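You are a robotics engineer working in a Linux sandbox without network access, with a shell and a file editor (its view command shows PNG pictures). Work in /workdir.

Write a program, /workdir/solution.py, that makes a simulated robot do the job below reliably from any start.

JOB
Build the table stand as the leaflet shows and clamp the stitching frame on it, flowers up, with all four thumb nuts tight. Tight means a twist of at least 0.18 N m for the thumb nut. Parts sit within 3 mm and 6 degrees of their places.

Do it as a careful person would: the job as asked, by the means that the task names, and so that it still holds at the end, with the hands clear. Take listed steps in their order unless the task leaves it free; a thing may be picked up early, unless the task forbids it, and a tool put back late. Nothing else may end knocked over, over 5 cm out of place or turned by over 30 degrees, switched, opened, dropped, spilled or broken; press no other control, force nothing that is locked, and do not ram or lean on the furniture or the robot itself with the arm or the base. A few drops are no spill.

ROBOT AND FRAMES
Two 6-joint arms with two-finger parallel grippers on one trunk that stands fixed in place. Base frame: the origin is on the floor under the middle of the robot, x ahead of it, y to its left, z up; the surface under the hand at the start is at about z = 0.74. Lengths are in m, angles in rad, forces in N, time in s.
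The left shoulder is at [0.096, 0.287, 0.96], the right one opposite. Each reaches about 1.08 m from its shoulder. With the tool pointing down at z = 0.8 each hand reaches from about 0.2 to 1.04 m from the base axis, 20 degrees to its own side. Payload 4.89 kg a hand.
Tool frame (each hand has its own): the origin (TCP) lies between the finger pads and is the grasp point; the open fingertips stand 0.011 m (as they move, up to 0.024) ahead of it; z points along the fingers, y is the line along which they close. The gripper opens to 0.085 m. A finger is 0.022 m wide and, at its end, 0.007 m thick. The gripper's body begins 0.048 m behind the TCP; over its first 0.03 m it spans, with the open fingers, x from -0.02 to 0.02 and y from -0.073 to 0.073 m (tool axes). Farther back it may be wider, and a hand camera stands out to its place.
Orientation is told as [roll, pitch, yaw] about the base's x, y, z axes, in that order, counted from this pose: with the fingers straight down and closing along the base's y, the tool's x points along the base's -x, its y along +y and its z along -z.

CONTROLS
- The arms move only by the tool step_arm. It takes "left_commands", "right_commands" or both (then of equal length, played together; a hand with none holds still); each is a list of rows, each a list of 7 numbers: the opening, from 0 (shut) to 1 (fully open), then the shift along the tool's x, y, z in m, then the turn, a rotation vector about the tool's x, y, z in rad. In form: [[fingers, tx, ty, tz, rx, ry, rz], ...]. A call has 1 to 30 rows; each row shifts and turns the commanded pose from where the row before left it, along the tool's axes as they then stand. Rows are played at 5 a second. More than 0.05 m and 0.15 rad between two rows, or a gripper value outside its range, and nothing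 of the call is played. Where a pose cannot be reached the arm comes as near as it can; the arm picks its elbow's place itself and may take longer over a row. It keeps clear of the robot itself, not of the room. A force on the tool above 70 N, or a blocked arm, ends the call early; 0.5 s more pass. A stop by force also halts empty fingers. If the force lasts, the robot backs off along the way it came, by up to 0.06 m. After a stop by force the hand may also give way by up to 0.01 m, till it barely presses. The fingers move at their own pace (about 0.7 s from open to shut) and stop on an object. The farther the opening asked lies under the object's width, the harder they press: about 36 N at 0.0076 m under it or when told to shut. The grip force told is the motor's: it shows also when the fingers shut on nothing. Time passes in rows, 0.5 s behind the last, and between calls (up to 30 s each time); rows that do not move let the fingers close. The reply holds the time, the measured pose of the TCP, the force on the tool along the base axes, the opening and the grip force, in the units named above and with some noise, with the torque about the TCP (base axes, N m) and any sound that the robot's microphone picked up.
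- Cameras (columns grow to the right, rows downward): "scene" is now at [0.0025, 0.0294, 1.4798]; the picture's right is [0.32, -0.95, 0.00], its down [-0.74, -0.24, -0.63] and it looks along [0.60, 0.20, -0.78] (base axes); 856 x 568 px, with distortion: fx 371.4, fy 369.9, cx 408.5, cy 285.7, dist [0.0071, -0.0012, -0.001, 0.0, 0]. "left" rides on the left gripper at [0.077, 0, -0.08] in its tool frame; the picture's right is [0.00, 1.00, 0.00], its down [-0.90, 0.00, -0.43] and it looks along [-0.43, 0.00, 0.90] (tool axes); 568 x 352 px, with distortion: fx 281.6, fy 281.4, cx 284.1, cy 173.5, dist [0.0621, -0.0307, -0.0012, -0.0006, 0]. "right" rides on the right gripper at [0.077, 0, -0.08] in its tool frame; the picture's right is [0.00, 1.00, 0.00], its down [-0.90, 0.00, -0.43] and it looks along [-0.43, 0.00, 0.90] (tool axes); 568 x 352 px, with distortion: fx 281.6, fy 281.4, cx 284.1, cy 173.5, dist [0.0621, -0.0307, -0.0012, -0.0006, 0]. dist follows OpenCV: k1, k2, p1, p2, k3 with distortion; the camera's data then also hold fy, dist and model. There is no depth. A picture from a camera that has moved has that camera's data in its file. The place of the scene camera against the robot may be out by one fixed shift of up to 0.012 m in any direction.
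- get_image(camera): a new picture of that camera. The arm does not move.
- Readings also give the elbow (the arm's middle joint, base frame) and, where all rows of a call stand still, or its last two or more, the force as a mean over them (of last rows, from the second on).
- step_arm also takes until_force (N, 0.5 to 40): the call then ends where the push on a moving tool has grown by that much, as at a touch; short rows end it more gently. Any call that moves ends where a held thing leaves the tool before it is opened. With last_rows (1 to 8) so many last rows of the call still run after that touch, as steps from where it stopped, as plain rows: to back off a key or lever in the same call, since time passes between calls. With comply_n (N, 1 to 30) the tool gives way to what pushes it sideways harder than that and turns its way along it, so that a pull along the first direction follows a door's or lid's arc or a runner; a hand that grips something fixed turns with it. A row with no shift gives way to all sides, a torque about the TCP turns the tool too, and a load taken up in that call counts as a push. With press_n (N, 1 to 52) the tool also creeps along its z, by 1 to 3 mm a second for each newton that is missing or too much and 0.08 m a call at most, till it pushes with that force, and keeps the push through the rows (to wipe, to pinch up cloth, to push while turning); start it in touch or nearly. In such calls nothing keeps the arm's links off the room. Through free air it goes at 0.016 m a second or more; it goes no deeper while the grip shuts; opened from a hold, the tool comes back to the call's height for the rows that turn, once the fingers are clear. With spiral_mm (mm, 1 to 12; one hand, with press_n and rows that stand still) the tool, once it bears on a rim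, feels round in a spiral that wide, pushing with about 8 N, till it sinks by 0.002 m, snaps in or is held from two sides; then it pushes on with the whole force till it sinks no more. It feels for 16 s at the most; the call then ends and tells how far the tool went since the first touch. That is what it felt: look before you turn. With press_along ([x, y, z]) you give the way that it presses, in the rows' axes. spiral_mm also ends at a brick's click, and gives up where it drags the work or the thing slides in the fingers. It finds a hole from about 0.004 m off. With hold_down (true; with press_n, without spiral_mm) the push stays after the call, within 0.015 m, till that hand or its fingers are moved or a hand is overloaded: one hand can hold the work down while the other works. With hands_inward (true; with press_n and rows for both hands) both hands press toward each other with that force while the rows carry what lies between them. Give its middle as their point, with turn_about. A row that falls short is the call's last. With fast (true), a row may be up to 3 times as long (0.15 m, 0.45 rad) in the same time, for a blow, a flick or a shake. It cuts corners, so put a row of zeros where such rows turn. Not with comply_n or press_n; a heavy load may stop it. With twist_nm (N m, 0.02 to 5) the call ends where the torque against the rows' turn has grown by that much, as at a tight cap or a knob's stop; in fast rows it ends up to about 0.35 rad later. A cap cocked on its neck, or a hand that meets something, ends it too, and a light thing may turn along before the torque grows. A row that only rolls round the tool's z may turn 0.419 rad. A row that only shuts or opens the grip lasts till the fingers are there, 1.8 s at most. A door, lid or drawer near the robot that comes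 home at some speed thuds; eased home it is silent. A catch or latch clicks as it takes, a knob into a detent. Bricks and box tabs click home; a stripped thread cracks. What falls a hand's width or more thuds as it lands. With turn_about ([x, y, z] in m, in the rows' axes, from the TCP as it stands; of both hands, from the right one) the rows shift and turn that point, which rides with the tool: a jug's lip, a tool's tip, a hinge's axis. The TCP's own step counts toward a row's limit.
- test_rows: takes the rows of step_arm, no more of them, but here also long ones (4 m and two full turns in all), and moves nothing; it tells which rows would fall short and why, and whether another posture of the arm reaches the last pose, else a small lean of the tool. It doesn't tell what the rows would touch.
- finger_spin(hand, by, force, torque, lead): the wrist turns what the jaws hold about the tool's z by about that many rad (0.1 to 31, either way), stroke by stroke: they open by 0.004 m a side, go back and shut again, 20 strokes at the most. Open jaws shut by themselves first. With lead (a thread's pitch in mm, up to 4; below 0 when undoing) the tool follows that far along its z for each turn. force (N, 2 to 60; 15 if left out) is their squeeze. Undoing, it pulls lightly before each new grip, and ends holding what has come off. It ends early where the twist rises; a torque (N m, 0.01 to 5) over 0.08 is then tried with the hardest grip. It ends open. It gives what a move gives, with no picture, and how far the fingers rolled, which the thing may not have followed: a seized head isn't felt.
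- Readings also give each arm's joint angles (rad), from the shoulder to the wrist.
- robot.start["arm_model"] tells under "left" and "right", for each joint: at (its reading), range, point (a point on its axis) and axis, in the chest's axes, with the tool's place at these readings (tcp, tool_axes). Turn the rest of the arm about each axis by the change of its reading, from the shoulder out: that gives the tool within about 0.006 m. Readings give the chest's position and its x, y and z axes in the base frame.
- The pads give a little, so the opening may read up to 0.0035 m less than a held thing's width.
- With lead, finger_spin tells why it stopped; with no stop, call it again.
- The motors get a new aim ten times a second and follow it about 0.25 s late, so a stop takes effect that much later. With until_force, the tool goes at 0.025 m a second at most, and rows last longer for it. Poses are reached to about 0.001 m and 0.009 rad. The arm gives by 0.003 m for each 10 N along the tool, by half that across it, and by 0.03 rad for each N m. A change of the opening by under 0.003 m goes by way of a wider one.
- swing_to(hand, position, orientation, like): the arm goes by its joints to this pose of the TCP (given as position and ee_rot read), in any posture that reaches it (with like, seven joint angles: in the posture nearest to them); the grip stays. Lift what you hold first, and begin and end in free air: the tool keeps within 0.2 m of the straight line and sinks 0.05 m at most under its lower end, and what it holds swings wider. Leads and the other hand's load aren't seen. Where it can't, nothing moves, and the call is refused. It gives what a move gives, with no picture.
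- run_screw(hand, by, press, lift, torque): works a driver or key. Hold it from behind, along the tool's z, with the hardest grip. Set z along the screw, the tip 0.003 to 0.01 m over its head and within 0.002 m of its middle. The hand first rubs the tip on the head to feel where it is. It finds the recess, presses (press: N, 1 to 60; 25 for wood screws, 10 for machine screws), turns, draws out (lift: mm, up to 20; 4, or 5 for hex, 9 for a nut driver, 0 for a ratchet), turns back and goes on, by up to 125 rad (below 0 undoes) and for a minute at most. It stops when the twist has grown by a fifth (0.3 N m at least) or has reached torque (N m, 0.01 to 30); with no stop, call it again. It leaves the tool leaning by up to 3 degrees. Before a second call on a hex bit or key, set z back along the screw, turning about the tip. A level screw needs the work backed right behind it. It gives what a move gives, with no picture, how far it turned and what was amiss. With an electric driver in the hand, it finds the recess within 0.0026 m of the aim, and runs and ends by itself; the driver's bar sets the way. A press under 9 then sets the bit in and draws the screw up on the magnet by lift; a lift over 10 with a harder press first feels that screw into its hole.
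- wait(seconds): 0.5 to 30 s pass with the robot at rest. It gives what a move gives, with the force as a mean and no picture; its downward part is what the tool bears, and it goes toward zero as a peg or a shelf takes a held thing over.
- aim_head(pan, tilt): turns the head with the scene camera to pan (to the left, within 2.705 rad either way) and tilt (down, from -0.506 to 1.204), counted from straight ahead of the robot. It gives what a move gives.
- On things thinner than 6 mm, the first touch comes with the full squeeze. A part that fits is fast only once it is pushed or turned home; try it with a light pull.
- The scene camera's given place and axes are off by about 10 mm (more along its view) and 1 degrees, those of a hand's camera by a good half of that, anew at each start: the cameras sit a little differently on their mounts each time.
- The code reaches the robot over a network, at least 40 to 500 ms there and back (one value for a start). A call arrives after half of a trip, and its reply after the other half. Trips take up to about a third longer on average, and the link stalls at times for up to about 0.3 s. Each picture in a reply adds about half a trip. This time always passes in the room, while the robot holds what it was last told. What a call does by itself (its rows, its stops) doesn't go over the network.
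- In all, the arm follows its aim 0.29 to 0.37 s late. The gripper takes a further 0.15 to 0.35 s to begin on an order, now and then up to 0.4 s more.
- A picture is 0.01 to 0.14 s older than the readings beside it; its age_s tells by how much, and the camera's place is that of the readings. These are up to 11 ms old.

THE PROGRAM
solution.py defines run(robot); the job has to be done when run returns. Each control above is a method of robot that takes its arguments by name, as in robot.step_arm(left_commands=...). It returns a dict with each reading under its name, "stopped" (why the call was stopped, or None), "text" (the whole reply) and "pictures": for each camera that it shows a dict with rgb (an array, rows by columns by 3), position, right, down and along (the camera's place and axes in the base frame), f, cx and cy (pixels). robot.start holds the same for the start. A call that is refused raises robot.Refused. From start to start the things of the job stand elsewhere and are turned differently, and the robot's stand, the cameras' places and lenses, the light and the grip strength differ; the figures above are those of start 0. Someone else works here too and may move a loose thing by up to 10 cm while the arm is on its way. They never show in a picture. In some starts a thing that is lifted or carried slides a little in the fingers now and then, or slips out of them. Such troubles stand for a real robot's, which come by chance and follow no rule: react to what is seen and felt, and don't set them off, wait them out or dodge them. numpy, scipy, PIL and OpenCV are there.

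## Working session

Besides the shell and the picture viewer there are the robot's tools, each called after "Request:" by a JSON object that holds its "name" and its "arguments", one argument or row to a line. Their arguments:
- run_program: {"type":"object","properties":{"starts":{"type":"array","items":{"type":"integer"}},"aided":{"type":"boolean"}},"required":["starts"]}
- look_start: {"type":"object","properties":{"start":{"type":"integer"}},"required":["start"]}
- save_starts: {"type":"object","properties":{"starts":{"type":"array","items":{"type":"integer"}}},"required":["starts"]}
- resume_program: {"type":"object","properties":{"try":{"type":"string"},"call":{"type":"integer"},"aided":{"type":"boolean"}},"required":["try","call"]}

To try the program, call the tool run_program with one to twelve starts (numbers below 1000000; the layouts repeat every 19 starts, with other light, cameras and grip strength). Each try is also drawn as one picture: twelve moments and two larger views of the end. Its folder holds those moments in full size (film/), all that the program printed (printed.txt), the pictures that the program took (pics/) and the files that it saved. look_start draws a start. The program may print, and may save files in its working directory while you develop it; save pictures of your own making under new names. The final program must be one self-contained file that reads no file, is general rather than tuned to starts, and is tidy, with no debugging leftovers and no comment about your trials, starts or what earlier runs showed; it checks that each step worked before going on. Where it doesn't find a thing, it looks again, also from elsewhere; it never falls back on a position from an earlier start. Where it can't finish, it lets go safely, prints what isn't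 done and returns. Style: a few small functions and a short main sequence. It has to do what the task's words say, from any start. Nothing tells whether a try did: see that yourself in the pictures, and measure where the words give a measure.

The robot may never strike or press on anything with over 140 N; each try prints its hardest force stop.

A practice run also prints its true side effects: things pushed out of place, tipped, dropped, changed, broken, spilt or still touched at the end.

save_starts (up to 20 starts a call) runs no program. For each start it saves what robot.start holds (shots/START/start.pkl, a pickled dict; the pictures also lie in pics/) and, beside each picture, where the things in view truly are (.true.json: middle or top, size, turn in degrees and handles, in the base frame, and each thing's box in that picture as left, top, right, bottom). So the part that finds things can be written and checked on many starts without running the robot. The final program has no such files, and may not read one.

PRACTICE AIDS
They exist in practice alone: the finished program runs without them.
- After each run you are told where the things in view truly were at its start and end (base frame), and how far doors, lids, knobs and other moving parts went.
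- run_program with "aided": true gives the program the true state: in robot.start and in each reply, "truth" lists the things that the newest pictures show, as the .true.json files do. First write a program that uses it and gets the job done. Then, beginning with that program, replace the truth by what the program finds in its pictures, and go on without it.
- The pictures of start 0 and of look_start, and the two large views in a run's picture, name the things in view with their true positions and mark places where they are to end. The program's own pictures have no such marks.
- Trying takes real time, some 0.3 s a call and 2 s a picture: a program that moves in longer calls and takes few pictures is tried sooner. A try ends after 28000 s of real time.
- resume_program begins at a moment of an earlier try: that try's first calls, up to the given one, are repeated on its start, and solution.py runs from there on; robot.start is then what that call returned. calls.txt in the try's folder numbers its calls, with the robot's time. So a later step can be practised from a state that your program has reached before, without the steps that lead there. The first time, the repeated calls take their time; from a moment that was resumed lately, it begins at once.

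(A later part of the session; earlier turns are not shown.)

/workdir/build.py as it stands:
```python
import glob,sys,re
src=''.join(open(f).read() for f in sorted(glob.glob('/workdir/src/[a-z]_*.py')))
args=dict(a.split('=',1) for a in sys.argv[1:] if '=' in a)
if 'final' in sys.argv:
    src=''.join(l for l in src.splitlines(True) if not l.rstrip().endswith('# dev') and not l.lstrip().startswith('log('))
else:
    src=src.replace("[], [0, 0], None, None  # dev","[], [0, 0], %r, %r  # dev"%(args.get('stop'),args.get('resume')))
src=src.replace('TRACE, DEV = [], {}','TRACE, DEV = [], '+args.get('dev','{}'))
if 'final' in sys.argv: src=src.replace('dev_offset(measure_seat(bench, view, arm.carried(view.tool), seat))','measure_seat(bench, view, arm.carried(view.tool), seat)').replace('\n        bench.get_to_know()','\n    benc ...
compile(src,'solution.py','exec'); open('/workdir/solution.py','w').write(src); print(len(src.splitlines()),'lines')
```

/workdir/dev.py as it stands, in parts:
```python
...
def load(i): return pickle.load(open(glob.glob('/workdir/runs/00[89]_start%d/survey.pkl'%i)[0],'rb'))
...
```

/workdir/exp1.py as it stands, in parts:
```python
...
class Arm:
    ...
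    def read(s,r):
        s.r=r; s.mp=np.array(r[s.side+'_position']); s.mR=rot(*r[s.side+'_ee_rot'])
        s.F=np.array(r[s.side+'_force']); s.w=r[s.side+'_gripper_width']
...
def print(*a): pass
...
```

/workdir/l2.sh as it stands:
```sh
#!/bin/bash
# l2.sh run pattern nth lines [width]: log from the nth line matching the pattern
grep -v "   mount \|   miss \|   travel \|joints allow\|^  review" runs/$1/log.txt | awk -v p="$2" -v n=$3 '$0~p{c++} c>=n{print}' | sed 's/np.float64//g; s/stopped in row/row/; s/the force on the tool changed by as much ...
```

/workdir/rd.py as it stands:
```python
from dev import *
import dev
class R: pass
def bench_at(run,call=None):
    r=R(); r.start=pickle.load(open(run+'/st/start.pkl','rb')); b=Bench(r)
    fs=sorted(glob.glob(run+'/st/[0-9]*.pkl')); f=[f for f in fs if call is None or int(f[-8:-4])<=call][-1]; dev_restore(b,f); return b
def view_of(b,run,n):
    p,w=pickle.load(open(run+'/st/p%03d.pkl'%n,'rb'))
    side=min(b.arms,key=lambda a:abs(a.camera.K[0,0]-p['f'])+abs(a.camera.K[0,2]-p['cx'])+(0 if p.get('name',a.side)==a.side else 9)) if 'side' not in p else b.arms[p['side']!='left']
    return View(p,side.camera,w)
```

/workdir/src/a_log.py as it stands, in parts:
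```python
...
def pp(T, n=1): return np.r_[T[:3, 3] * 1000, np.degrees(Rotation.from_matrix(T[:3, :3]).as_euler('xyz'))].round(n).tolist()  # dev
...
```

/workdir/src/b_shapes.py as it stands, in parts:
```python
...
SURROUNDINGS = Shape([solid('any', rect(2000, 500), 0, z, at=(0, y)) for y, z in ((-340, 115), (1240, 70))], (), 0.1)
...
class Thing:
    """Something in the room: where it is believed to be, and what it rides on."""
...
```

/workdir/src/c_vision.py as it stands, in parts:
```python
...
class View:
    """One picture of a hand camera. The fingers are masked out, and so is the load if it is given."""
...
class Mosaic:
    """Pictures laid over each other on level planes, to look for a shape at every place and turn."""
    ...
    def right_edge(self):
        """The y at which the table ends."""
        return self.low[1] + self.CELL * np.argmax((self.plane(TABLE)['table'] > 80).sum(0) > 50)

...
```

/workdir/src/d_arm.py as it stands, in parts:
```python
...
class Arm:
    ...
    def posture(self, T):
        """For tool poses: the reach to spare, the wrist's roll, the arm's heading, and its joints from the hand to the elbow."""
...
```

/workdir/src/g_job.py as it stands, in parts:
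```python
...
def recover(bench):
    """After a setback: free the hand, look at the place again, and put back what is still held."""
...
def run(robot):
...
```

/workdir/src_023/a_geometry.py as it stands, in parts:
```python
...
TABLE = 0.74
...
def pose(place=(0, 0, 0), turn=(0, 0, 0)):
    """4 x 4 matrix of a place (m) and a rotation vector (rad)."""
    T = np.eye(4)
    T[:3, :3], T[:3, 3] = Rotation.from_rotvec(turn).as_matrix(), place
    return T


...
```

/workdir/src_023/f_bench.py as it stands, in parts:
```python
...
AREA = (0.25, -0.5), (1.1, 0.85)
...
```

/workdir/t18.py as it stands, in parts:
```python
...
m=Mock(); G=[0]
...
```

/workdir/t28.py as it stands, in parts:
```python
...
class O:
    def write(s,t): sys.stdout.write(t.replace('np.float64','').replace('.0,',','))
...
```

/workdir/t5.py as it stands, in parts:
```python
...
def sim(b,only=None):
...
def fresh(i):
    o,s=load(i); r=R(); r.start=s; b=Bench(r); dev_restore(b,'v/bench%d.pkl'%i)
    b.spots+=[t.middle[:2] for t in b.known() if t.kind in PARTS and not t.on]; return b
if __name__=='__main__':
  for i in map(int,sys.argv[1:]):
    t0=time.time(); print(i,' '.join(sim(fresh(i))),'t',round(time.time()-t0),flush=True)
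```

```bash
cd /workdir; export OMP_NUM_THREADS=1 OPENBLAS_NUM_THREADS=1; python - <<'E'
import numpy as np,subprocess
rng=np.random.default_rng(1); dev={'cap':2700,'stop':'toe clamp'}
f=lambda: round(float(rng.uniform(0,.9)**1.5),2)
for s in range(200,212):
    d={'side bar':[f(),-1,f()]}
    if s%2==0: d['leg']=[-1]*int(rng.integers(4))+[f()]
    if s%3==0: d['frame']=[f()]
    if s%4==1: d['dish']=[f()]
    if s%4==3: d['pincushion']=[f()]
    dev[s]={'drop':d}
print(dev); subprocess.run(['python','build.py','dev=%r'%dev])
E
python - <<'E'
s=open('/workdir/t5.py').read()
s=s.replace("    b.spots+=[","""    cams={a.side:a.camera for a in b.arms}; m=Mosaic([View(p,cams[side],.085) for t,side,p,_ in o if side=='right'],*AREA); b.edge=m.right_edge()
    for a in b.arms: a.surroundings=[Thing('s',pose((.7,b.edge,TABLE)),SURROUNDINGS)]
    b.spots+=[""").replace("print(i,' '.join(sim(fresh(i)))","b=fresh(i); print(i,round(b.edge,2),' '.join(sim(b))")
open('/workdir/t5.py','w').write(s)
E
python t18.py 0 0.03 2>&1 | tail -3; (python t5.py 0 1 2 3 4 5 6 7 8 9 10 11 12 13 14 15 16 17 18 > v/a.txt 2>&1 &)
```

```text
1661 lines
{'cap': 2700, 'stop': 'toe clamp', 200: {'drop': {'side bar': [0.31, -1, 0.79], 'leg': [0.79]}}, 201: {'drop': {'side bar': [0.15, -1, 0.24], 'frame': [0.64], 'dish': [0.22]}}, 202: {'drop': {'side bar': [0.35, -1, 0.0], 'leg': [0.56]}}, 203: {'drop': {'side bar': [0.34, -1, 0.16], 'pincushion': [0.6]}}, 204: {'drop': {'side bar': [0.14, -1, 0.26], 'leg': [-1, -1, -1, 0.22], 'frame': [0.08]}}, 205: {'drop': {'side bar': [0.11, -1, 0.55], 'dish': [0.13]}}, 206: {'drop': {'side bar': [0.29, -1, 0.83], 'leg': [0.81]}}, 207: {'drop': {'side bar': [0.53, -1, 0.34], 'frame': [0.12], 'pincushion': [0.05]}}, 208: {'drop': {'side bar': [0.82, -1, 0.32], 'leg':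 [-1, 0.42]}}, 209: {'drop': {'side bar': [0.58, -1, 0.41], 'dish': [0.75]}}, 210: {'drop': {'side bar': [0.01, -1, 0.33], 'leg': [0.27], 'frame': [0.01]}}, 211: {'drop': {'side bar': [0.44, -1, 0.67], 'pincushion': [0.39]}}}
    p=dict(next(p for t,side,p,_ in o if side==camera)); C=m.T[camera]@MOUNT
           ~~~~^^^^^^^^^^^^^^^^^^^^^^^^^^^^^^^^^^^^^^^
StopIteration
```

Request:
{"name": "run_program", "arguments": {
  "starts": [200,201,202,203,204,205,206,207,208,209,210,211],
  "aided": true
}}

```text
start 200: the program ran to its end; ended at 371 s after 162 calls; force stops 0; side effects: fs leg0 is still touched; picture: runs/024_start200/film.png
truly, at the start (base frame, m): stand board middle [0.675, 0.199, 0.751], turned -89.0 degrees; stand leg middle [0.696, 0.0, 0.819], turned -90.0 degrees; toe clamp middle [0.46, -0.209, 0.75], turned 21.0 degrees; stand leg middle [0.696, -0.067, 0.819], turned -90.0 degrees; toe clamp middle [0.545, -0.104, 0.75], turned 98.0 degrees; stand leg middle [0.696, -0.133, 0.819], turned -90.0 degrees; toe clamp middle [0.622, -0.081, 0.75], turned 88.0 degrees; stand leg middle [0.696, -0.2, 0.819], turned -90.0 degrees; toe clamp middle [0.464, 0.047, 0.75], turned 25.0 degrees; side bar middle [0.868, 0.3, 0.75], turned 179.0 degrees; side bar middle [0.753, 0.59, 0.75], turned -128.0 degrees; stitching frame middle [0.535, 0.532, 0.747], turned -100.0 degrees; needle dish middle [0.561, -0.009, 0.752], turned 19.0 degrees; pincushion middle [0.856, -0.076, 0.762], turned -120.0 degrees; chart post middle [0.782, -0.054, 0.823], turned -93.0 degrees; stitch chart card middle [0.773, -0.189, 0.78], turned -93.0 degrees
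truly, at the end (base frame, m): stand board middle [0.675, 0.199, 0.751], turned -89.0 degrees; stand leg middle [0.352, 0.657, 1.012], turned -165.0 degrees; toe clamp middle [0.46, -0.209, 0.75], turned 21.0 degrees; stand leg middle [0.697, -0.068, 0.819], turned -90.0 degrees; toe clamp middle [0.545, -0.104, 0.75], turned 98.0 degrees; stand leg middle [0.697, -0.134, 0.819], turned -90.0 degrees; toe clamp middle [0.622, -0.081, 0.75], turned 88.0 degrees; stand leg middle [0.696, -0.201, 0.819], turned -90.0 degrees; toe clamp middle [0.464, 0.047, 0.75], turned 25.0 degrees; side bar middle [0.868, 0.3, 0.75], turned 179.0 degrees; side bar middle [0.753, 0.59, 0.75], turned -128.0 degrees; stitching frame middle [0.535, 0.532, 0.747], turned -100.0 degrees; needle dish middle [0.562, 0.236, 0.768], turned 91.0 degrees; pincushion middle [0.564, 0.141, 0.771], turned 103.0 degrees; chart post middle [0.782, -0.054, 0.823], turned -93.0 degrees; stitch chart card middle [0.773, -0.189, 0.78], turned -93.0 degrees
stopped: the left arm fell short
not done: leg, leg, leg, leg, side bar, side bar, frame, toe clamp, toe clamp, toe clamp, toe clamp, thumb nut, thumb nut, thumb nut, thumb nut, chart post, card

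start 201: the program ran to its end; ended at 1009 s after 419 calls; force stops 0; side effects: none; picture: runs/024_start201/film.png
truly, at the start (base frame, m): stand board middle [0.585, 0.202, 0.751], turned 0.0 degrees; stand leg middle [0.585, -0.003, 0.819], turned -84.0 degrees; toe clamp middle [0.404, 0.009, 0.75], turned 24.0 degrees; stand leg middle [0.593, -0.07, 0.819], turned -84.0 degrees; toe clamp middle [0.434, -0.201, 0.75], turned -51.0 degrees; stand leg middle [0.6, -0.135, 0.819], turned -84.0 degrees; toe clamp middle [0.459, -0.099, 0.75], turned 178.0 degrees; stand leg middle [0.608, -0.202, 0.819], turned -84.0 degrees; toe clamp middle [0.355, -0.113, 0.75], turned 0.0 degrees; side bar middle [0.57, 0.545, 0.75], turned -2.0 degrees; side bar middle [0.73, 0.563, 0.75], turned -96.0 degrees; stitching frame middle [0.434, 0.523, 0.747], turned -82.0 degrees; needle dish middle [0.513, -0.044, 0.752], turned -87.0 degrees; pincushion middle [0.807, -0.07, 0.762], turned 168.0 degrees; chart post middle [0.681, -0.035, 0.823], turned -90.0 degrees; stitch chart card middle [0.679, -0.17, 0.78], turned -90.0 degrees
truly, at the end (base frame, m): stand board middle [0.585, 0.202, 0.751], turned 0.0 degrees; stand leg middle [0.701, 0.298, 0.821], turned 180.0 degrees; toe clamp middle [0.404, 0.009, 0.75], turned 24.0 degrees; stand leg middle [0.469, 0.3, 0.821], turned 90.0 degrees; toe clamp middle [0.434, -0.201, 0.75], turned -51.0 degrees; stand leg middle [0.7, 0.105, 0.821], turned 180.0 degrees; toe clamp middle [0.458, -0.1, 0.75], turned -179.0 degrees; stand leg middle [0.47, 0.106, 0.821], turned 90.0 degrees; toe clamp middle [0.355, -0.113, 0.75], turned 0.0 degrees; side bar middle [0.705, 0.202, 0.862], turned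 0.0 degrees; side bar middle [0.464, 0.203, 0.862], turned -179.0 degrees; stitching frame middle [0.564, 0.276, 0.84], turned -32.0 degrees; needle dish middle [0.545, 0.091, 0.768], turned 180.0 degrees; pincushion middle [0.639, 0.09, 0.771], turned -79.0 degrees; chart post middle [0.681, -0.035, 0.823], turned -90.0 degrees; stitch chart card middle [0.679, -0.17, 0.78], turned -90.0 degrees
stopped: the frame is not in the grip
not done: frame, toe clamp, toe clamp, toe clamp, toe clamp, thumb nut, thumb nut, thumb nut, thumb nut, chart post, card

start 202: the program ran to its end; ended at 706 s after 268 calls; force stops 0; side effects: none; picture: runs/024_start202/film.png
truly, at the start (base frame, m): stand board middle [0.658, 0.252, 0.751], turned 95.0 degrees; stand leg middle [0.749, 0.039, 0.819], turned -92.0 degrees; toe clamp middle [0.596, -0.129, 0.75], turned 49.0 degrees; stand leg middle [0.747, -0.028, 0.819], turned -92.0 degrees; toe clamp middle [0.574, 0.053, 0.75], turned 103.0 degrees; stand leg middle [0.745, -0.094, 0.819], turned -92.0 degrees; toe clamp middle [0.583, -0.028, 0.75], turned -91.0 degrees; stand leg middle [0.743, -0.161, 0.819], turned -92.0 degrees; toe clamp middle [0.651, -0.186, 0.75], turned 176.0 degrees; side bar middle [0.792, 0.661, 0.75], turned -87.0 degrees; side bar middle [0.832, 0.539, 0.75], turned -86.0 degrees; stitching frame middle [0.57, 0.594, 0.747], turned -91.0 degrees; needle dish middle [0.651, 0.007, 0.752], turned -96.0 degrees; pincushion middle [0.893, 0.196, 0.762], turned 105.0 degrees; chart post middle [0.834, 0.002, 0.823], turned -87.0 degrees; stitch chart card middle [0.84, -0.132, 0.78], turned -87.0 degrees
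truly, at the end (base frame, m): stand board middle [0.658, 0.252, 0.751], turned 95.0 degrees; stand leg middle [0.745, 0.375, 0.821], turned 94.0 degrees; toe clamp middle [0.596, -0.129, 0.75], turned 49.0 degrees; stand leg middle [0.765, 0.146, 0.821], turned 94.0 degrees; toe clamp middle [0.574, 0.053, 0.75], turned 103.0 degrees; stand leg middle [0.571, 0.129, 0.821], turned 5.0 degrees; toe clamp middle [0.583, -0.028, 0.75], turned -91.0 degrees; stand leg middle [0.552, 0.358, 0.821], turned -85.0 degrees; toe clamp middle [0.651, -0.186, 0.75], turned 176.0 degrees; side bar middle [0.669, 0.133, 0.862], turned -85.0 degrees; side bar middle [0.648, 0.372, 0.862], turned 95.0 degrees; stitching frame middle [0.66, 0.252, 0.873], turned 95.0 degrees; needle dish middle [0.773, 0.222, 0.768], turned 95.0 degrees; pincushion middle [0.765, 0.316, 0.771], turned 14.0 degrees; chart post middle [0.834, 0.002, 0.823], turned -87.0 degrees; stitch chart card middle [0.84, -0.132, 0.78], turned -87.0 degrees
stopped: stop
not done: toe clamp, toe clamp, toe clamp, toe clamp, thumb nut, thumb nut, thumb nut, thumb nut, chart post, card

start 203: the program ran to its end; ended at 994 s after 359 calls; force stops 0; side effects: none; picture: runs/024_start203/film.png
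truly, at the start (base frame, m): stand board middle [0.687, 0.217, 0.751], turned -91.0 degrees; stand leg middle [0.755, 0.005, 0.819], turned -89.0 degrees; toe clamp middle [0.56, 0.027, 0.75], turned 33.0 degrees; stand leg middle [0.756, -0.062, 0.819], turned -89.0 degrees; toe clamp middle [0.684, 0.041, 0.75], turned -90.0 degrees; stand leg middle [0.758, -0.128, 0.819], turned -89.0 degrees; toe clamp middle [0.582, -0.095, 0.75], turned 89.0 degrees; stand leg middle [0.759, -0.195, 0.819], turned -89.0 degrees; toe clamp middle [0.499, 0.035, 0.75], turned -151.0 degrees; side bar middle [0.729, 0.51, 0.75], turned 1.0 degrees; side bar middle [0.911, 0.543, 0.75], turned -108.0 degrees; stitching frame middle [0.594, 0.517, 0.747], turned -90.0 degrees; needle dish middle [0.669, -0.048, 0.752], turned -106.0 degrees; pincushion middle [0.976, -0.065, 0.762], turned -90.0 degrees; chart post middle [0.833, -0.022, 0.823], turned -90.0 degrees; stitch chart card middle [0.831, -0.157, 0.78], turned -90.0 degrees
truly, at the end (base frame, m): stand board middle [0.687, 0.217, 0.751], turned -91.0 degrees; stand leg middle [0.782, 0.1, 0.821], turned 179.0 degrees; toe clamp middle [0.56, 0.027, 0.75], turned 33.0 degrees; stand leg middle [0.786, 0.33, 0.821], turned 179.0 degrees; toe clamp middle [0.684, 0.041, 0.75], turned -90.0 degrees; stand leg middle [0.588, 0.104, 0.821], turned -1.0 degrees; toe clamp middle [0.582, -0.095, 0.75], turned 89.0 degrees; stand leg middle [0.592, 0.333, 0.821], turned -91.0 degrees; toe clamp middle [0.499, 0.035, 0.75], turned -151.0 degrees; side bar middle [0.685, 0.097, 0.862], turned -91.0 degrees; side bar middle [0.689, 0.335, 0.862], turned 89.0 degrees; stitching frame middle [0.689, 0.216, 0.873], turned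 -91.0 degrees; needle dish middle [0.576, 0.259, 0.768], turned -91.0 degrees; pincushion middle [0.574, 0.164, 0.771], turned 41.0 degrees; chart post middle [0.833, -0.022, 0.823], turned -90.0 degrees; stitch chart card middle [0.831, -0.157, 0.78], turned -90.0 degrees
stopped: stop
not done: toe clamp, toe clamp, toe clamp, toe clamp, thumb nut, thumb nut, thumb nut, thumb nut, chart post, card

start 204: the program ran to its end; ended at 626 s after 266 calls; force stops 0; side effects: none; picture: runs/024_start204/film.png
truly, at the start (base frame, m): stand board middle [0.647, 0.269, 0.751], turned -91.0 degrees; stand leg middle [0.693, 0.078, 0.819], turned -90.0 degrees; toe clamp middle [0.856, 0.005, 0.75], turned -122.0 degrees; stand leg middle [0.693, 0.011, 0.819], turned -90.0 degrees; toe clamp middle [0.539, 0.083, 0.75], turned -75.0 degrees; stand leg middle [0.692, -0.055, 0.819], turned -90.0 degrees; toe clamp middle [0.496, -0.1, 0.75], turned 30.0 degrees; stand leg middle [0.692, -0.122, 0.819], turned -90.0 degrees; toe clamp middle [0.553, -0.182, 0.75], turned -160.0 degrees; side bar middle [0.698, 0.6, 0.75], turned 4.0 degrees; side bar middle [0.847, 0.596, 0.75], turned -146.0 degrees; stitching frame middle [0.555, 0.592, 0.747], turned -96.0 degrees; needle dish middle [0.615, -0.022, 0.752], turned -104.0 degrees; pincushion middle [0.897, -0.105, 0.762], turned -162.0 degrees; chart post middle [0.778, 0.031, 0.823], turned -90.0 degrees; stitch chart card middle [0.776, -0.104, 0.78], turned -90.0 degrees
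truly, at the end (base frame, m): stand board middle [0.647, 0.269, 0.751], turned -91.0 degrees; stand leg middle [0.548, 0.155, 0.821], turned 179.0 degrees; toe clamp middle [0.856, 0.005, 0.75], turned -122.0 degrees; stand leg middle [0.551, 0.385, 0.821], turned -1.0 degrees; toe clamp middle [0.54, 0.08, 0.75], turned -74.0 degrees; stand leg middle [0.742, 0.152, 0.821], turned 179.0 degrees; toe clamp middle [0.496, -0.1, 0.75], turned 30.0 degrees; stand leg middle [0.745, 0.382, 0.821], turned 89.0 degrees; toe clamp middle [0.553, -0.182, 0.75], turned -160.0 degrees; side bar middle [0.648, 0.387, 0.862], turned 89.0 degrees; side bar middle [0.645, 0.148, 0.862], turned -91.0 degrees; stitching frame middle [0.646, 0.267, 0.871], turned -91.0 degrees; needle dish middle [0.535, 0.309, 0.768], turned -91.0 degrees; pincushion middle [0.534, 0.215, 0.771], turned 72.0 degrees; chart post middle [0.778, 0.031, 0.823], turned -90.0 degrees; stitch chart card middle [0.776, -0.104, 0.78], turned -90.0 degrees
stopped: stop
not done: toe clamp, toe clamp, toe clamp, toe clamp, thumb nut, thumb nut, thumb nut, thumb nut, chart post, card

start 205: the program ran to its end; ended at 447 s after 144 calls; force stops 0; side effects: none; picture: runs/024_start205/film.png
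truly, at the start (base frame, m): stand board middle [0.584, 0.099, 0.751], turned -89.0 degrees; stand leg middle [0.646, -0.1, 0.819], turned -90.0 degrees; toe clamp middle [0.803, 0.019, 0.75], turned 92.0 degrees; stand leg middle [0.646, -0.167, 0.819], turned -90.0 degrees; toe clamp middle [0.39, 0.055, 0.75], turned -151.0 degrees; stand leg middle [0.646, -0.233, 0.819], turned -90.0 degrees; toe clamp middle [0.689, -0.355, 0.75], turned -87.0 degrees; stand leg middle [0.646, -0.3, 0.819], turned -90.0 degrees; toe clamp middle [0.469, -0.318, 0.75], turned -110.0 degrees; side bar middle [0.634, 0.411, 0.75], turned 0.0 degrees; side bar middle [0.763, 0.389, 0.75], turned 4.0 degrees; stitching frame middle [0.488, 0.417, 0.747], turned -80.0 degrees; needle dish middle [0.555, -0.118, 0.752], turned 103.0 degrees; pincushion middle [0.582, -0.201, 0.762], turned 86.0 degrees; chart post middle [0.73, -0.129, 0.823], turned -87.0 degrees; stitch chart card middle [0.735, -0.264, 0.78], turned -87.0 degrees
truly, at the end (base frame, m): stand board middle [0.584, 0.099, 0.751], turned -89.0 degrees; stand leg middle [0.646, -0.1, 0.819], turned -90.0 degrees; toe clamp middle [0.803, 0.019, 0.75], turned 92.0 degrees; stand leg middle [0.646, -0.167, 0.819], turned -90.0 degrees; toe clamp middle [0.39, 0.055, 0.75], turned -151.0 degrees; stand leg middle [0.646, -0.233, 0.819], turned -90.0 degrees; toe clamp middle [0.689, -0.355, 0.75], turned -87.0 degrees; stand leg middle [0.646, -0.3, 0.819], turned -90.0 degrees; toe clamp middle [0.469, -0.318, 0.75], turned -110.0 degrees; side bar middle [0.634, 0.411, 0.75], turned 0.0 degrees; side bar middle [0.763, 0.389, 0.75], turned 4.0 degrees; stitching frame middle [0.488, 0.417, 0.747], turned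 -80.0 degrees; needle dish middle [0.546, -0.092, 0.752], turned 81.0 degrees; pincushion middle [0.582, -0.201, 0.762], turned 86.0 degrees; chart post middle [0.73, -0.129, 0.823], turned -87.0 degrees; stitch chart card middle [0.735, -0.264, 0.78], turned -87.0 degrees
stopped: no dish can be taken
not done: dish, pincushion, leg, leg, leg, leg, side bar, side bar, frame, toe clamp, toe clamp, toe clamp, toe clamp, thumb nut, thumb nut, thumb nut, thumb nut, chart post, card

start 206: the program ran to its end; ended at 413 s after 187 calls; force stops 0; side effects: fs leg1 is still touched; picture: runs/024_start206/film.png
truly, at the start (base frame, m): stand board middle [0.641, 0.21, 0.751], turned -175.0 degrees; stand leg middle [0.696, 0.002, 0.819], turned -90.0 degrees; toe clamp middle [0.853, -0.098, 0.75], turned -166.0 degrees; stand leg middle [0.696, -0.065, 0.819], turned -90.0 degrees; toe clamp middle [0.571, -0.242, 0.75], turned -116.0 degrees; stand leg middle [0.696, -0.131, 0.819], turned -90.0 degrees; toe clamp middle [0.482, 0.007, 0.75], turned 8.0 degrees; stand leg middle [0.696, -0.198, 0.819], turned -90.0 degrees; toe clamp middle [0.573, 0.01, 0.75], turned -97.0 degrees; side bar middle [0.668, 0.556, 0.75], turned 9.0 degrees; side bar middle [0.855, 0.509, 0.75], turned 134.0 degrees; stitching frame middle [0.519, 0.546, 0.747], turned -92.0 degrees; needle dish middle [0.501, -0.145, 0.752], turned 156.0 degrees; pincushion middle [0.601, -0.086, 0.769], turned 63.0 degrees; chart post middle [0.792, -0.034, 0.823], turned -91.0 degrees; stitch chart card middle [0.788, -0.169, 0.78], turned -91.0 degrees
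truly, at the end (base frame, m): stand board middle [0.641, 0.21, 0.751], turned -175.0 degrees; stand leg middle [0.697, 0.004, 0.819], turned -90.0 degrees; toe clamp middle [0.853, -0.098, 0.75], turned -166.0 degrees; stand leg middle [0.371, 0.657, 1.023], turned 164.0 degrees; toe clamp middle [0.571, -0.242, 0.75], turned -116.0 degrees; stand leg middle [0.697, -0.129, 0.819], turned -90.0 degrees; toe clamp middle [0.482, 0.007, 0.75], turned 8.0 degrees; stand leg middle [0.696, -0.196, 0.819], turned -90.0 degrees; toe clamp middle [0.573, 0.01, 0.75], turned -97.0 degrees; side bar middle [0.668, 0.556, 0.75], turned 9.0 degrees; side bar middle [0.855, 0.509, 0.75], turned 134.0 degrees; stitching frame middle [0.519, 0.546, 0.747], turned -92.0 degrees; needle dish middle [0.67, 0.325, 0.768], turned 5.0 degrees; pincushion middle [0.576, 0.316, 0.771], turned -12.0 degrees; chart post middle [0.792, -0.034, 0.823], turned -91.0 degrees; stitch chart card middle [0.788, -0.169, 0.78], turned -91.0 degrees
stopped: the left arm fell short
not done: leg, leg, leg, leg, side bar, side bar, frame, toe clamp, toe clamp, toe clamp, toe clamp, thumb nut, thumb nut, thumb nut, thumb nut, chart post, card

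start 207: the program ran to its end; ended at 747 s after 308 calls; force stops 0; side effects: none; picture: runs/024_start207/film.png
truly, at the start (base frame, m): stand board middle [0.55, 0.224, 0.751], turned -88.0 degrees; stand leg middle [0.646, 0.0, 0.819], turned -90.0 degrees; toe clamp middle [0.501, 0.026, 0.75], turned -28.0 degrees; stand leg middle [0.646, -0.067, 0.819], turned -90.0 degrees; toe clamp middle [0.498, -0.047, 0.75], turned -149.0 degrees; stand leg middle [0.646, -0.133, 0.819], turned -90.0 degrees; toe clamp middle [0.494, -0.13, 0.75], turned -142.0 degrees; stand leg middle [0.646, -0.2, 0.819], turned -90.0 degrees; toe clamp middle [0.385, -0.173, 0.75], turned 177.0 degrees; side bar middle [0.631, 0.528, 0.75], turned -3.0 degrees; side bar middle [0.792, 0.602, 0.75], turned 133.0 degrees; stitching frame middle [0.497, 0.537, 0.747], turned -98.0 degrees; needle dish middle [0.576, -0.071, 0.752], turned -94.0 degrees; pincushion middle [0.438, -0.238, 0.762], turned 79.0 degrees; chart post middle [0.744, -0.045, 0.823], turned -91.0 degrees; stitch chart card middle [0.738, -0.18, 0.78], turned -91.0 degrees
truly, at the end (base frame, m): stand board middle [0.55, 0.224, 0.751], turned -88.0 degrees; stand leg middle [0.458, 0.105, 0.821], turned 92.0 degrees; toe clamp middle [0.501, 0.026, 0.75], turned -28.0 degrees; stand leg middle [0.642, 0.343, 0.821], turned -178.0 degrees; toe clamp middle [0.498, -0.047, 0.75], turned -149.0 degrees; stand leg middle [0.651, 0.113, 0.821], turned -178.0 degrees; toe clamp middle [0.494, -0.13, 0.75], turned -142.0 degrees; stand leg middle [0.448, 0.335, 0.821], turned 93.0 degrees; toe clamp middle [0.385, -0.173, 0.75], turned 177.0 degrees; side bar middle [0.554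, 0.105, 0.862], turned -88.0 degrees; side bar middle [0.545, 0.344, 0.862], turned 93.0 degrees; stitching frame middle [0.55, 0.225, 0.871], turned -88.0 degrees; needle dish middle [0.436, 0.26, 0.768], turned -88.0 degrees; pincushion middle [0.44, 0.165, 0.771], turned -25.0 degrees; chart post middle [0.744, -0.045, 0.823], turned -91.0 degrees; stitch chart card middle [0.738, -0.18, 0.78], turned -91.0 degrees
stopped: stop
not done: toe clamp, toe clamp, toe clamp, toe clamp, thumb nut, thumb nut, thumb nut, thumb nut, chart post, card

start 208: the program ran to its end; ended at 416 s after 159 calls; force stops 0; side effects: none; picture: runs/024_start208/film.png
truly, at the start (base frame, m): stand board middle [0.537, 0.147, 0.751], turned -92.0 degrees; stand leg middle [0.609, -0.067, 0.819], turned -93.0 degrees; toe clamp middle [0.421, -0.063, 0.75], turned 96.0 degrees; stand leg middle [0.605, -0.134, 0.819], turned -93.0 degrees; toe clamp middle [0.437, -0.116, 0.75], turned -88.0 degrees; stand leg middle [0.601, -0.2, 0.819], turned -93.0 degrees; toe clamp middle [0.395, -0.206, 0.75], turned -33.0 degrees; stand leg middle [0.597, -0.267, 0.819], turned -93.0 degrees; toe clamp middle [0.409, -0.295, 0.75], turned -80.0 degrees; side bar middle [0.62, 0.499, 0.75], turned -7.0 degrees; side bar middle [0.744, 0.445, 0.75], turned -1.0 degrees; stitching frame middle [0.464, 0.484, 0.747], turned -95.0 degrees; needle dish middle [0.511, -0.099, 0.752], turned -91.0 degrees; pincushion middle [0.502, -0.163, 0.76], turned -3.0 degrees; chart post middle [0.709, -0.105, 0.823], turned -98.0 degrees; stitch chart card middle [0.687, -0.238, 0.78], turned -98.0 degrees
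truly, at the end (base frame, m): stand board middle [0.537, 0.147, 0.751], turned -92.0 degrees; stand leg middle [0.638, 0.258, 0.821], turned 88.0 degrees; toe clamp middle [0.421, -0.063, 0.75], turned 96.0 degrees; stand leg middle [0.436, 0.035, 0.821], turned 88.0 degrees; toe clamp middle [0.437, -0.116, 0.75], turned -88.0 degrees; stand leg middle [0.63, 0.028, 0.821], turned 178.0 degrees; toe clamp middle [0.395, -0.206, 0.75], turned -33.0 degrees; stand leg middle [0.597, -0.267, 0.819], turned -93.0 degrees; toe clamp middle [0.409, -0.295, 0.75], turned -80.0 degrees; side bar middle [0.62, 0.499, 0.75], turned -7.0 degrees; side bar middle [0.744, 0.445, 0.75], turned -1.0 degrees; stitching frame middle [0.464, 0.484, 0.747], turned -95.0 degrees; needle dish middle [0.426, 0.19, 0.768], turned 88.0 degrees; pincushion middle [0.423, 0.095, 0.771], turned -157.0 degrees; chart post middle [0.709, -0.105, 0.823], turned -98.0 degrees; stitch chart card middle [0.687, -0.238, 0.78], turned -98.0 degrees
stopped: the left arm fell short
not done: leg, side bar, side bar, frame, toe clamp, toe clamp, toe clamp, toe clamp, thumb nut, thumb nut, thumb nut, thumb nut, chart post, card

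start 209: the program ran to its end; ended at 774 s after 303 calls; force stops 0; side effects: none; picture: runs/024_start209/film.png
truly, at the start (base frame, m): stand board middle [0.631, 0.26, 0.751], turned -90.0 degrees; stand leg middle [0.7, 0.043, 0.819], turned -93.0 degrees; toe clamp middle [0.435, 0.227, 0.75], turned 1.0 degrees; stand leg middle [0.696, -0.024, 0.819], turned -93.0 degrees; toe clamp middle [0.457, 0.011, 0.75], turned 134.0 degrees; stand leg middle [0.692, -0.09, 0.819], turned -93.0 degrees; toe clamp middle [0.611, 0.064, 0.75], turned 176.0 degrees; stand leg middle [0.689, -0.157, 0.819], turned -93.0 degrees; toe clamp middle [0.443, -0.068, 0.75], turned -149.0 degrees; side bar middle [0.717, 0.621, 0.75], turned 44.0 degrees; side bar middle [0.839, 0.361, 0.75], turned 7.0 degrees; stitching frame middle [0.518, 0.57, 0.747], turned -87.0 degrees; needle dish middle [0.53, -0.08, 0.752], turned 158.0 degrees; pincushion middle [0.834, 0.148, 0.762], turned 87.0 degrees; chart post middle [0.781, 0.015, 0.823], turned -90.0 degrees; stitch chart card middle [0.779, -0.12, 0.78], turned -90.0 degrees
truly, at the end (base frame, m): stand board middle [0.631, 0.26, 0.751], turned -90.0 degrees; stand leg middle [0.534, 0.145, 0.821], turned 90.0 degrees; toe clamp middle [0.435, 0.227, 0.75], turned 1.0 degrees; stand leg middle [0.728, 0.375, 0.821], turned 180.0 degrees; toe clamp middle [0.457, 0.011, 0.75], turned 134.0 degrees; stand leg middle [0.725, 0.142, 0.822], turned 180.0 degrees; toe clamp middle [0.611, 0.064, 0.75], turned 176.0 degrees; stand leg middle [0.534, 0.375, 0.821], turned 90.0 degrees; toe clamp middle [0.443, -0.068, 0.75], turned -149.0 degrees; side bar middle [0.632, 0.111, 0.846],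 turned -75.0 degrees; side bar middle [0.631, 0.379, 0.862], turned 90.0 degrees; stitching frame middle [0.631, 0.26, 0.873], turned -90.0 degrees; needle dish middle [0.52, 0.3, 0.768], turned -90.0 degrees; pincushion middle [0.519, 0.205, 0.771], turned -16.0 degrees; chart post middle [0.781, 0.015, 0.823], turned -90.0 degrees; stitch chart card middle [0.779, -0.12, 0.78], turned -90.0 degrees
stopped: stop
not done: toe clamp, toe clamp, toe clamp, toe clamp, thumb nut, thumb nut, thumb nut, thumb nut, chart post, card

start 210: the program ran to its end; ended at 202 s after 88 calls; force stops 0; side effects: none; picture: runs/024_start210/film.png
truly, at the start (base frame, m): stand board middle [0.583, 0.162, 0.751], turned -91.0 degrees; stand leg middle [0.66, -0.053, 0.819], turned -94.0 degrees; toe clamp middle [0.578, -0.106, 0.75], turned -127.0 degrees; stand leg middle [0.656, -0.12, 0.819], turned -94.0 degrees; toe clamp middle [0.405, 0.004, 0.75], turned 1.0 degrees; stand leg middle [0.652, -0.186, 0.819], turned -94.0 degrees; toe clamp middle [0.49, -0.121, 0.75], turned 114.0 degrees; stand leg middle [0.647, -0.253, 0.819], turned -94.0 degrees; toe clamp middle [0.46, -0.253, 0.75], turned 126.0 degrees; side bar middle [0.639, 0.474, 0.75], turned -1.0 degrees; side bar middle [0.82, 0.429, 0.75], turned 35.0 degrees; stitching frame middle [0.496, 0.475, 0.747], turned -89.0 degrees; needle dish middle [0.554, -0.312, 0.752], turned -164.0 degrees; pincushion middle [0.553, -0.128, 0.763], turned 162.0 degrees; chart post middle [0.731, -0.085, 0.823], turned -90.0 degrees; stitch chart card middle [0.729, -0.22, 0.78], turned -90.0 degrees
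truly, at the end (base frame, m): stand board middle [0.583, 0.162, 0.751], turned -91.0 degrees; stand leg middle [0.66, -0.053, 0.819], turned -94.0 degrees; toe clamp middle [0.578, -0.106, 0.75], turned -127.0 degrees; stand leg middle [0.656, -0.12, 0.819], turned -94.0 degrees; toe clamp middle [0.405, 0.004, 0.75], turned 1.0 degrees; stand leg middle [0.652, -0.186, 0.819], turned -94.0 degrees; toe clamp middle [0.49, -0.121, 0.75], turned 114.0 degrees; stand leg middle [0.647, -0.253, 0.819], turned -94.0 degrees; toe clamp middle [0.46, -0.253, 0.75], turned 126.0 degrees; side bar middle [0.639, 0.474, 0.75], turned -1.0 degrees; side bar middle [0.82, 0.429, 0.75], turned 35.0 degrees; stitching frame middle [0.496, 0.475, 0.747], turned -89.0 degrees; needle dish middle [0.471, 0.203, 0.768], turned -91.0 degrees; pincushion middle [0.425, -0.08, 0.76], turned -31.0 degrees; chart post middle [0.731, -0.085, 0.823], turned -90.0 degrees; stitch chart card middle [0.729, -0.22, 0.78], turned -90.0 degrees
stopped: the left arm fell short
not done: pincushion, leg, leg, leg, leg, side bar, side bar, frame, toe clamp, toe clamp, toe clamp, toe clamp, thumb nut, thumb nut, thumb nut, thumb nut, chart post, card

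start 211: the program ran to its end; ended at 341 s after 133 calls; force stops 0; side effects: none; picture: runs/024_start211/film.png
truly, at the start (base frame, m): stand board middle [0.579, 0.267, 0.751], turned -88.0 degrees; stand leg middle [0.599, 0.074, 0.819], turned -91.0 degrees; toe clamp middle [0.387, 0.07, 0.75], turned -11.0 degrees; stand leg middle [0.598, 0.007, 0.819], turned -91.0 degrees; toe clamp middle [0.351, 0.182, 0.75], turned -18.0 degrees; stand leg middle [0.597, -0.059, 0.819], turned -91.0 degrees; toe clamp middle [0.446, -0.057, 0.75], turned -38.0 degrees; stand leg middle [0.596, -0.126, 0.819], turned -91.0 degrees; toe clamp middle [0.441, -0.172, 0.75], turned -77.0 degrees; side bar middle [0.597, 0.577, 0.75], turned -6.0 degrees; side bar middle [0.742, 0.568, 0.75], turned -178.0 degrees; stitching frame middle [0.451, 0.579, 0.747], turned -90.0 degrees; needle dish middle [0.511, 0.054, 0.752], turned -68.0 degrees; pincushion middle [0.365, -0.17, 0.762], turned -13.0 degrees; chart post middle [0.705, 0.006, 0.823], turned -101.0 degrees; stitch chart card middle [0.678, -0.126, 0.78], turned -101.0 degrees
truly, at the end (base frame, m): stand board middle [0.579, 0.267, 0.751], turned -88.0 degrees; stand leg middle [0.599, 0.074, 0.819], turned -91.0 degrees; toe clamp middle [0.387, 0.07, 0.75], turned -11.0 degrees; stand leg middle [0.598, 0.007, 0.819], turned -91.0 degrees; toe clamp middle [0.351, 0.182, 0.75], turned -18.0 degrees; stand leg middle [0.597, -0.059, 0.819], turned -91.0 degrees; toe clamp middle [0.451, -0.061, 0.75], turned -44.0 degrees; stand leg middle [0.596, -0.126, 0.819], turned -91.0 degrees; toe clamp middle [0.441, -0.172, 0.75], turned -77.0 degrees; side bar middle [0.597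, 0.577, 0.75], turned -6.0 degrees; side bar middle [0.742, 0.568, 0.75], turned -178.0 degrees; stitching frame middle [0.451, 0.579, 0.747], turned -90.0 degrees; needle dish middle [0.465, 0.304, 0.768], turned -88.0 degrees; pincushion middle [0.376, 0.362, 0.76], turned -92.0 degrees; chart post middle [0.705, 0.006, 0.823], turned -101.0 degrees; stitch chart card middle [0.678, -0.126, 0.78], turned -101.0 degrees
stopped: the right arm fell short
not done: pincushion, leg, leg, leg, leg, side bar, side bar, frame, toe clamp, toe clamp, toe clamp, toe clamp, thumb nut, thumb nut, thumb nut, thumb nut, chart post, card
```

```bash
cd /workdir
python tab.py 024 700; cat v/a.txt
```

```text
== 024_start200
 | dishL. | pincR st69(0.9)... | legL !<dev drop> I56[0,0,0,0,0,-8] !<the left arm fell short> I65[-2,0,0,0,0,-2] !<the left arm fell short> !<the left arm fell short> !<the left arm fell short> !<the left arm fell short>
== 024_start201
 | dishL !<the dish is not in the grip> | dishL !<dev drop> | dishL. | pincR.. | legL I57. | legL.. | legL. | legL. | barL !<dev drop> | barL. | barL !<dev drop> | barL. P57[-5,1,1,6,4,1] !<the side bar does not sit in its place> | barL. | framL !<dev drop> | framL !<the frame is not in the grip> | framL !<the frame is not in the grip> | framL !<the frame is not in the grip> | framR !<the frame is not in the grip> | framR !<the frame is not in the grip>
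== 024_start202
 | dishL. | pincL. | legL !<dev drop> | legL. P76[0,-2,0,0,0,0] | legL I56. | legR. | legL. | barL !<dev drop> | barL I67[0,0,2,0,0,0]. | barL !<dev drop> | barL I78[-1,0,3,0,2,0]. | framL I59.
== 024_start203
 | dishL. | pincR !<dev drop> | pincL* I75[-2,0,2,0,0,0]. | pincL I68[-2,0,2,0,0,0].... | legL. | legL S80[-1,0,0,0,0,3]. | legR S73[0,0,0,0,0,4]. | legL S70[-1,0,0,0,0,3]. | barL !<dev drop> | barL... | barL S17[-6,-4,0,0,0,-4] !<the side bar is not where it was> | barL S39[-4,-1,0,0,0,-2] S39[0,-7,-1,0,0,0] !<the side bar is not in the grip> | barL S57[-3,0,0,0,0,-1] !<the side bar is not in the grip> | barL !<dev drop> | barL. | framL !<the frame is not in the grip> | framL I77[0,0,3,3,0,0]. P82[0,2,2,2,0,0]
== 024_start204
 | dishL. | pincR st69(1.2).... | legL. | legL. | legL. | legL !<dev drop> | legL st84(1.2). | barL !<dev drop> | barL. | barL !<dev drop> | barL. | framL !<dev drop> | framL.
== 024_start205
 | dishL !<dev drop> !<no dish can be taken> !<no dish can be taken> !<no dish can be taken> !<no dish can be taken> !<no dish can be taken>
== 024_start206
 | dishL. | pincL... | legL !<dev drop> I46[-8,0,0,0,0,14] !<the left arm fell short> I40[1,0,0,0,0,11] !<the left arm fell short> I35[-3,0,0,0,0,1] !<the left arm fell short> I37[-4,0,0,0,0,-1] !<the left arm fell short> I32[-2,0,0,0,0,0] !<the left arm fell short> I34[-5,0,0,0,0,-1]
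== 024_start207
 | dishL. | pincL !<dev drop> | pincL.... | legL S72[0,0,0,0,0,4] I54. | legL S78[1,0,0,0,0,3] I46 I59. | legL. | legL S70[0,1,0,0,0,3]. | barL !<dev drop> | barL.. | barL !<dev drop> | barL. | framL !<dev drop> | framL.....
== 024_start208
 | dishL. | pincL I55[2,0,0,0,0,0]. P76[0,-2,0,0,0,0] | legL I57. | legL !<dev drop> | legL. | legL. | legR !<the left arm fell short> !<the left arm fell short> !<the left arm fell short> !<the left arm fell short> !<the left arm fell short> !<the left arm fell short>
== 024_start209
 | dishL !<dev drop> | dishL. | pincL S79[-3,3,0,0,0,0]. | legL S81[-2,0,0,0,0,1]. | legL. | legL S79[-1,-2,0,0,0,1]. | legL S79[-1,-2,0,0,0,1]. | barL !<dev drop> | barL. | barL !<dev drop> | barL. | framL...... P79[2,0,2,2,0,0] !<the frame does not sit in its place> | framL....
== 024_start210
 | dishR. | pincL* S47[1,-2,0,0,0,0] I64[3,0,1,0,-8,0]. !<the left arm fell short> !<the left arm fell short> !<the left arm fell short> !<the left arm fell short> !<the left arm fell short> !<the left arm fell short>
== 024_start211
 | dishL. | pincL !<dev drop> | pincL* S59. | pincR !<the right arm fell short> !<the right arm fell short> !<the right arm fell short> !<the right arm fell short> !<the right arm fell short>
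0 -0.22 dish pinc leg bar fram clam nut post card t 18
1 -0.32 dish pinc via(L1.3/45,45 89) L1.6/45,45 leg bar fram clam L1.1/12,12 nut post card t 55
2 -0.22 dish pinc leg bar fram clam nut via(L1.8/24,65 89) NONE post card t 44
3 -0.17 dish pinc L0.8 leg bar fram clam nut post card t 86
4 -0.27 dish pinc leg bar fram clam R0.8 nut post card t 121
5 -0.27 dish L0.7 pinc leg bar via(L0.6 0) L0.3 fram clam L1.0/17,18 nut post card t 93
6 -0.27 dish pinc R0.8 leg bar fram clam L0.8/12,12 nut post card t 85
7 -0.22 dish L0.7 pinc R1.0/24,24 leg bar fram clam nut post card t 57
8 -0.37 dish pinc R0.7 leg bar fram clam nut post card t 65
9 -0.27 dish L0.7 pinc L0.8 leg bar fram clam nut post card t 66
10 -0.27 dish pinc R0.9 leg bar fram clam nut post card L0.9/17,18 t 45
11 -0.27 dish L0.7 pinc R0.7 leg bar fram clam nut post card t 42
12 -0.22 dish pinc leg bar fram clam L1.0/17,18 nut post L0.7/12,12 card t 56
13 -0.27 dish L0.7 pinc R2.0/17,17 leg R0.7/17,17 bar fram clam L1.0/12,12 via(L1.5/17,18 0) L0.6 nut via(L0.8/12,11 0) L0.3 post L0.9/17,17 card L1.2/34,34 t 107
14 -0.22 dish L0.7 pinc R1.0/6,6 leg bar fram clam L0.8/6,6 L1.2/24,25 nut post card t 37
15 -0.37 dish pinc L1.0/24,25 leg bar fram clam nut post card t 32
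16 -0.27 dish pinc L0.7 leg bar fram clam via(R0.7/6,6 0) L0.3 nut post card t 15
17 -0.27 dish L0.9 pinc leg bar fram clam L1.2/24,25 nut post card t 26
18 -0.32 dish pinc L1.6/44,45 leg bar fram clam nut NONE post card t 18
```

```bash
cd /workdir; for s in 200 206 208 210 211; do echo == $s; grep -B6 -A3 -m1 "fell short" runs/024_start$s/log.txt | grep -v "mount" | sed 's/np.float64//g; s/\.0,/,/g' | cut -c1-420; done
```

```text
== 200
   travel left 0.947 spare 0.07
      miss [0.56 0.23 4.7 ] [ 0.06 -0.23 -0.23] 0.42
      pic 32 call 95
  in hand 0.56 [0.4, -0.1, -0, -0, -0, -8.2] of 0.56
  tip 0.14 62 [-0.6   0.08  0.01]
SETBACK the left arm fell short
      miss [ -2.73   0.85 -11.85] [ 0.78  0.78 -0.29] 0.47
   travel left 0.905 spare 0.118
      miss [ 0.64  1.24 -0.15] [ 0.12  0.03 -0.25] 0.49
== 206
   travel left 0.947 spare 0.091
      miss [-1.94 -2.1   5.1 ] [0.05 0.12 0.26] 0.75
      pic 44 call 120
  in hand 0.46 [-7.7, -0.3, 0, 0.1, -0, 14.3] of 0.46
  tip 0.2 96 [-3.24 -0.04 -0.33]
SETBACK the left arm fell short
      miss [ -2.06   4.09 -11.04] [-0.3 -0.2 -0. ] 0.47
   travel left 0.907 spare 0.075
      miss [ 0.03 -1.16 -0.95] [-0.23  0.14  0.04] 0.49
== 208
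      pic 40 call 139
  placed leg 0.84 [0.7, -0.9, 0, 0, 0, 0.4] of 0.84 0.85
==== call 139 cpu 47 real 439
leg [-115, -97, 7, 0, 0, 0.0] True 0.1 right [597.5, -266.6, 744.3, 0, 0, 86.9] [0, -0, 103.1, 180, 0, 0.0] 0.042 
   travel left 0.88 spare -0.072
   TEXT step_arm ["left hand out of reach, approached as far as the arm can: row 4 (row 4: the arm would meet the robot's body; short by 0.034 m and 0.052 rad)"]
SETBACK the left arm fell short
   TEXT step_arm ["left hand out of reach, approached as far as the arm can: row 1 (row 1: the arm would meet the robot's body; short by 0.021 m and 0.0 rad)"]
SETBACK the left arm fell short
   TEXT step_arm ["left hand out of reach, approached as far as the arm can: row 1 (row 1: the arm would meet the robot's body; short by 0.025 m and 0.0 rad)"]
== 210
      miss [-1.23 -0.01  0.88] [-0.16 -0.19 -0.1 ] 0.3
    peck 0 [-0.23, -0.01, 6.58, -0.18, -0.24, -0.2] F [-0.3 -0.3  0.8] M [0.03 0.   0.01] 174.8
    lower [0, -0.54, -2.22, -0.18, -0.24, -0.2] [-0.3 -0.4  0. ] [-0.01  0.   -0.02] 176.4 False
   stopped stopped in row 2 (left hand): the force on the tool changed by as much as was asked; the commanded p [0.2 0.4 1.7] [416.9, -94.2, 767.2, 179.4, -62.9, 60.4] 0.0394
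    borne True -2.415448235565165
   TEXT step_arm ['left hand out of reach, approached as far as the arm can: row 2 (row 2: the arm would meet the other arm; short by 0.02 m and 0.0 rad)']
SETBACK the left arm fell short
   TEXT step_arm ['left hand out of reach, approached as far as the arm can: row 1 (row 1: the arm would meet the other arm; short by 0.025 m and 0.0 rad)']
SETBACK the left arm fell short
   TEXT step_arm ['left hand out of reach, approached as far as the arm can: row 1 (row 1: the arm would meet the other arm; short by 0.025 m and 0.0 rad)']
== 211
      miss [-0.93  0.25  1.72] [0. 0. 0.] 0.49
pincushion [55, -112, 9, 0, 0, 0.0] True 1.51 right [394.2, 362, 759.5, 90, 0, -90.0] [13.8, 0, 42.5, -145, 0, 90.0] 0.058 
   travel left 0.858 spare 0.154
      miss [ 2.93 -1.27  2.23] [ 0.11  0.11 -0.  ] 0.71
   travel right 0.816 spare 0.033
   TEXT step_arm ['right hand out of reach, approached as far as the arm can: row 28 (row 28: the arm would meet the other arm; short by 0.027 m and 0.087 rad)']
SETBACK the right arm fell short
   TEXT step_arm ['right hand out of reach, approached as far as the arm can: row 3 (row 3: the arm would meet the other arm; short by 0.022 m and 0.0 rad)']
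SETBACK the right arm fell short
   TEXT step_arm ['right hand out of reach, approached as far as the arm can: row 1 (row 1: the arm would meet the other arm; short by 0.018 m and 0.0 rad)']
```

```bash
cd /workdir; export OMP_NUM_THREADS=1 OPENBLAS_NUM_THREADS=1; ./l2.sh 024_start208 'DROP leg' 1 42 200 | grep -v "peck\|lower\|borne\|seat\|stand\|tip\|slide\|stopped"; cat > t24.py <<'E'
from rd import *
run='runs/'+sys.argv[1]; b=bench_at(run); lo,hi=map(float,sys.argv[2:4])
tr=pickle.load(open(run+'/st/trace.pkl','rb'))
for side,t,poses,opt,tool,F,st in tr:
    if lo<t<hi:
        a=b.arms[side!='left']; sp,roll,head,J=a.posture(tool); print(t,side,len(poses),pp(poses[0],0),pp(poses[-1],0),'->',pp(tool,0),a.posture(poses)[0].min().round(3),F,(st or '')[:30])
        if len(sys.argv)>4: print(J.round(2).tolist())
E
tail -3 runs/024_start208/calls.txt; sed -n 136,146p runs/024_start208/calls.txt | cut -c1-150
```

```text
DROP leg [627.3, 106.6, 1016.1, 179.9, -0.1, -147.6]
SETBACK dev drop
<p31 c98><p32 c100><p33 c102><p34 c104>  recall leg leg rack 0.34 [2.3, 1.3, 15.8, -9, 2.1, 2.9]
  recall leg leg rack 0.22 [-3.6, -1.6, 0.9, 1.9, 1.7, -5.1]
  recall leg board 0.13 [-3.5, -3.7, 0.9, -1.9, 0.3, -1.2]
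  recall leg board 0.15 [-4.8, -3.8, 9.7, -8.5, 1.7, -10]
  recall leg board 0.12 [3.4, 3.4, 12.6, 10.7, -3.6, 1.5]
  search leg 4 2 [(0.78, [565, 59, 773, 90, 0, -45])]
==== call 105 cpu 45 real 374
leg [-115, 97, 7, 0, 0, 0] True 0.0 left [608.9, -67.7, 744.3, 0, 0, 86.1] [-0, -0, 103.1, 180, 0, -90] 0.042 
<p35 c108>  seen 0.72 [-0.1, 0.9, 0, 0, 0, 1.7]
  gripped 24.2 of 24.0 [-0.4 -0.4 -0.2] 308.9 21.8
  in hand 0.72 [0.4, 0.3, 0, -0.1, 0, 0] of 0.72
<p37 c123>  placed leg 0.82 [-0.2, 0.3, 0, 0, 0, 0.2] of 0.82 0.82
==== call 123 cpu 46 real 410
leg [115, -97, 7, 0, 0, 0] True 1.59 left [564.8, 58.9, 773, 90, 0, -44.6] [84.3, 0, 58.4, -115, 0, 90] 0.042 
<p38 c125>  seen 0.79 [0.4, -0, -0.5, -0, 0, 0]
  gripped 23.8 of 24.0 [-0.2 -0.2 -0.6] 354.3 21.6
  in hand 0.77 [-0.2, 0.3, 0, 0, 0, -0.3] of 0.77
<p40 c139>  placed leg 0.84 [0.7, -0.9, 0, 0, 0, 0.4] of 0.84 0.85
==== call 139 cpu 47 real 439
leg [-115, -97, 7, 0, 0, 0] True 0.1 right [597.5, -266.6, 744.3, 0, 0, 86.9] [0, -0, 103.1, 180, 0, 0] 0.042 
   TEXT step_arm ["left hand out of reach, approached as far as the arm can: row 4 (row 4: the arm would meet the robot's body; short by 0.034 m and 0.052 rad)"]
SETBACK the left arm fell short
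   TEXT step_arm ["left hand out of reach, approached as far as the arm can: row 1 (row 1: the arm would meet the robot's body; short by 0.021 m and 0.0 rad)"]
SETBACK the left arm fell short
157 413.3 s step_arm
158 414.6 s step_arm
159 416.0 s step_arm
136 377.9 s step_arm
137 380.0 s step_arm
138 382.1 s step_arm
139 382.6 s get_image
140 385.1 s step_arm
141 387.1 s wait
142 388.8 s step_arm
143 390.1 s step_arm
144 392.1 s wait
145 393.6 s step_arm
146 394.9 s step_arm
```

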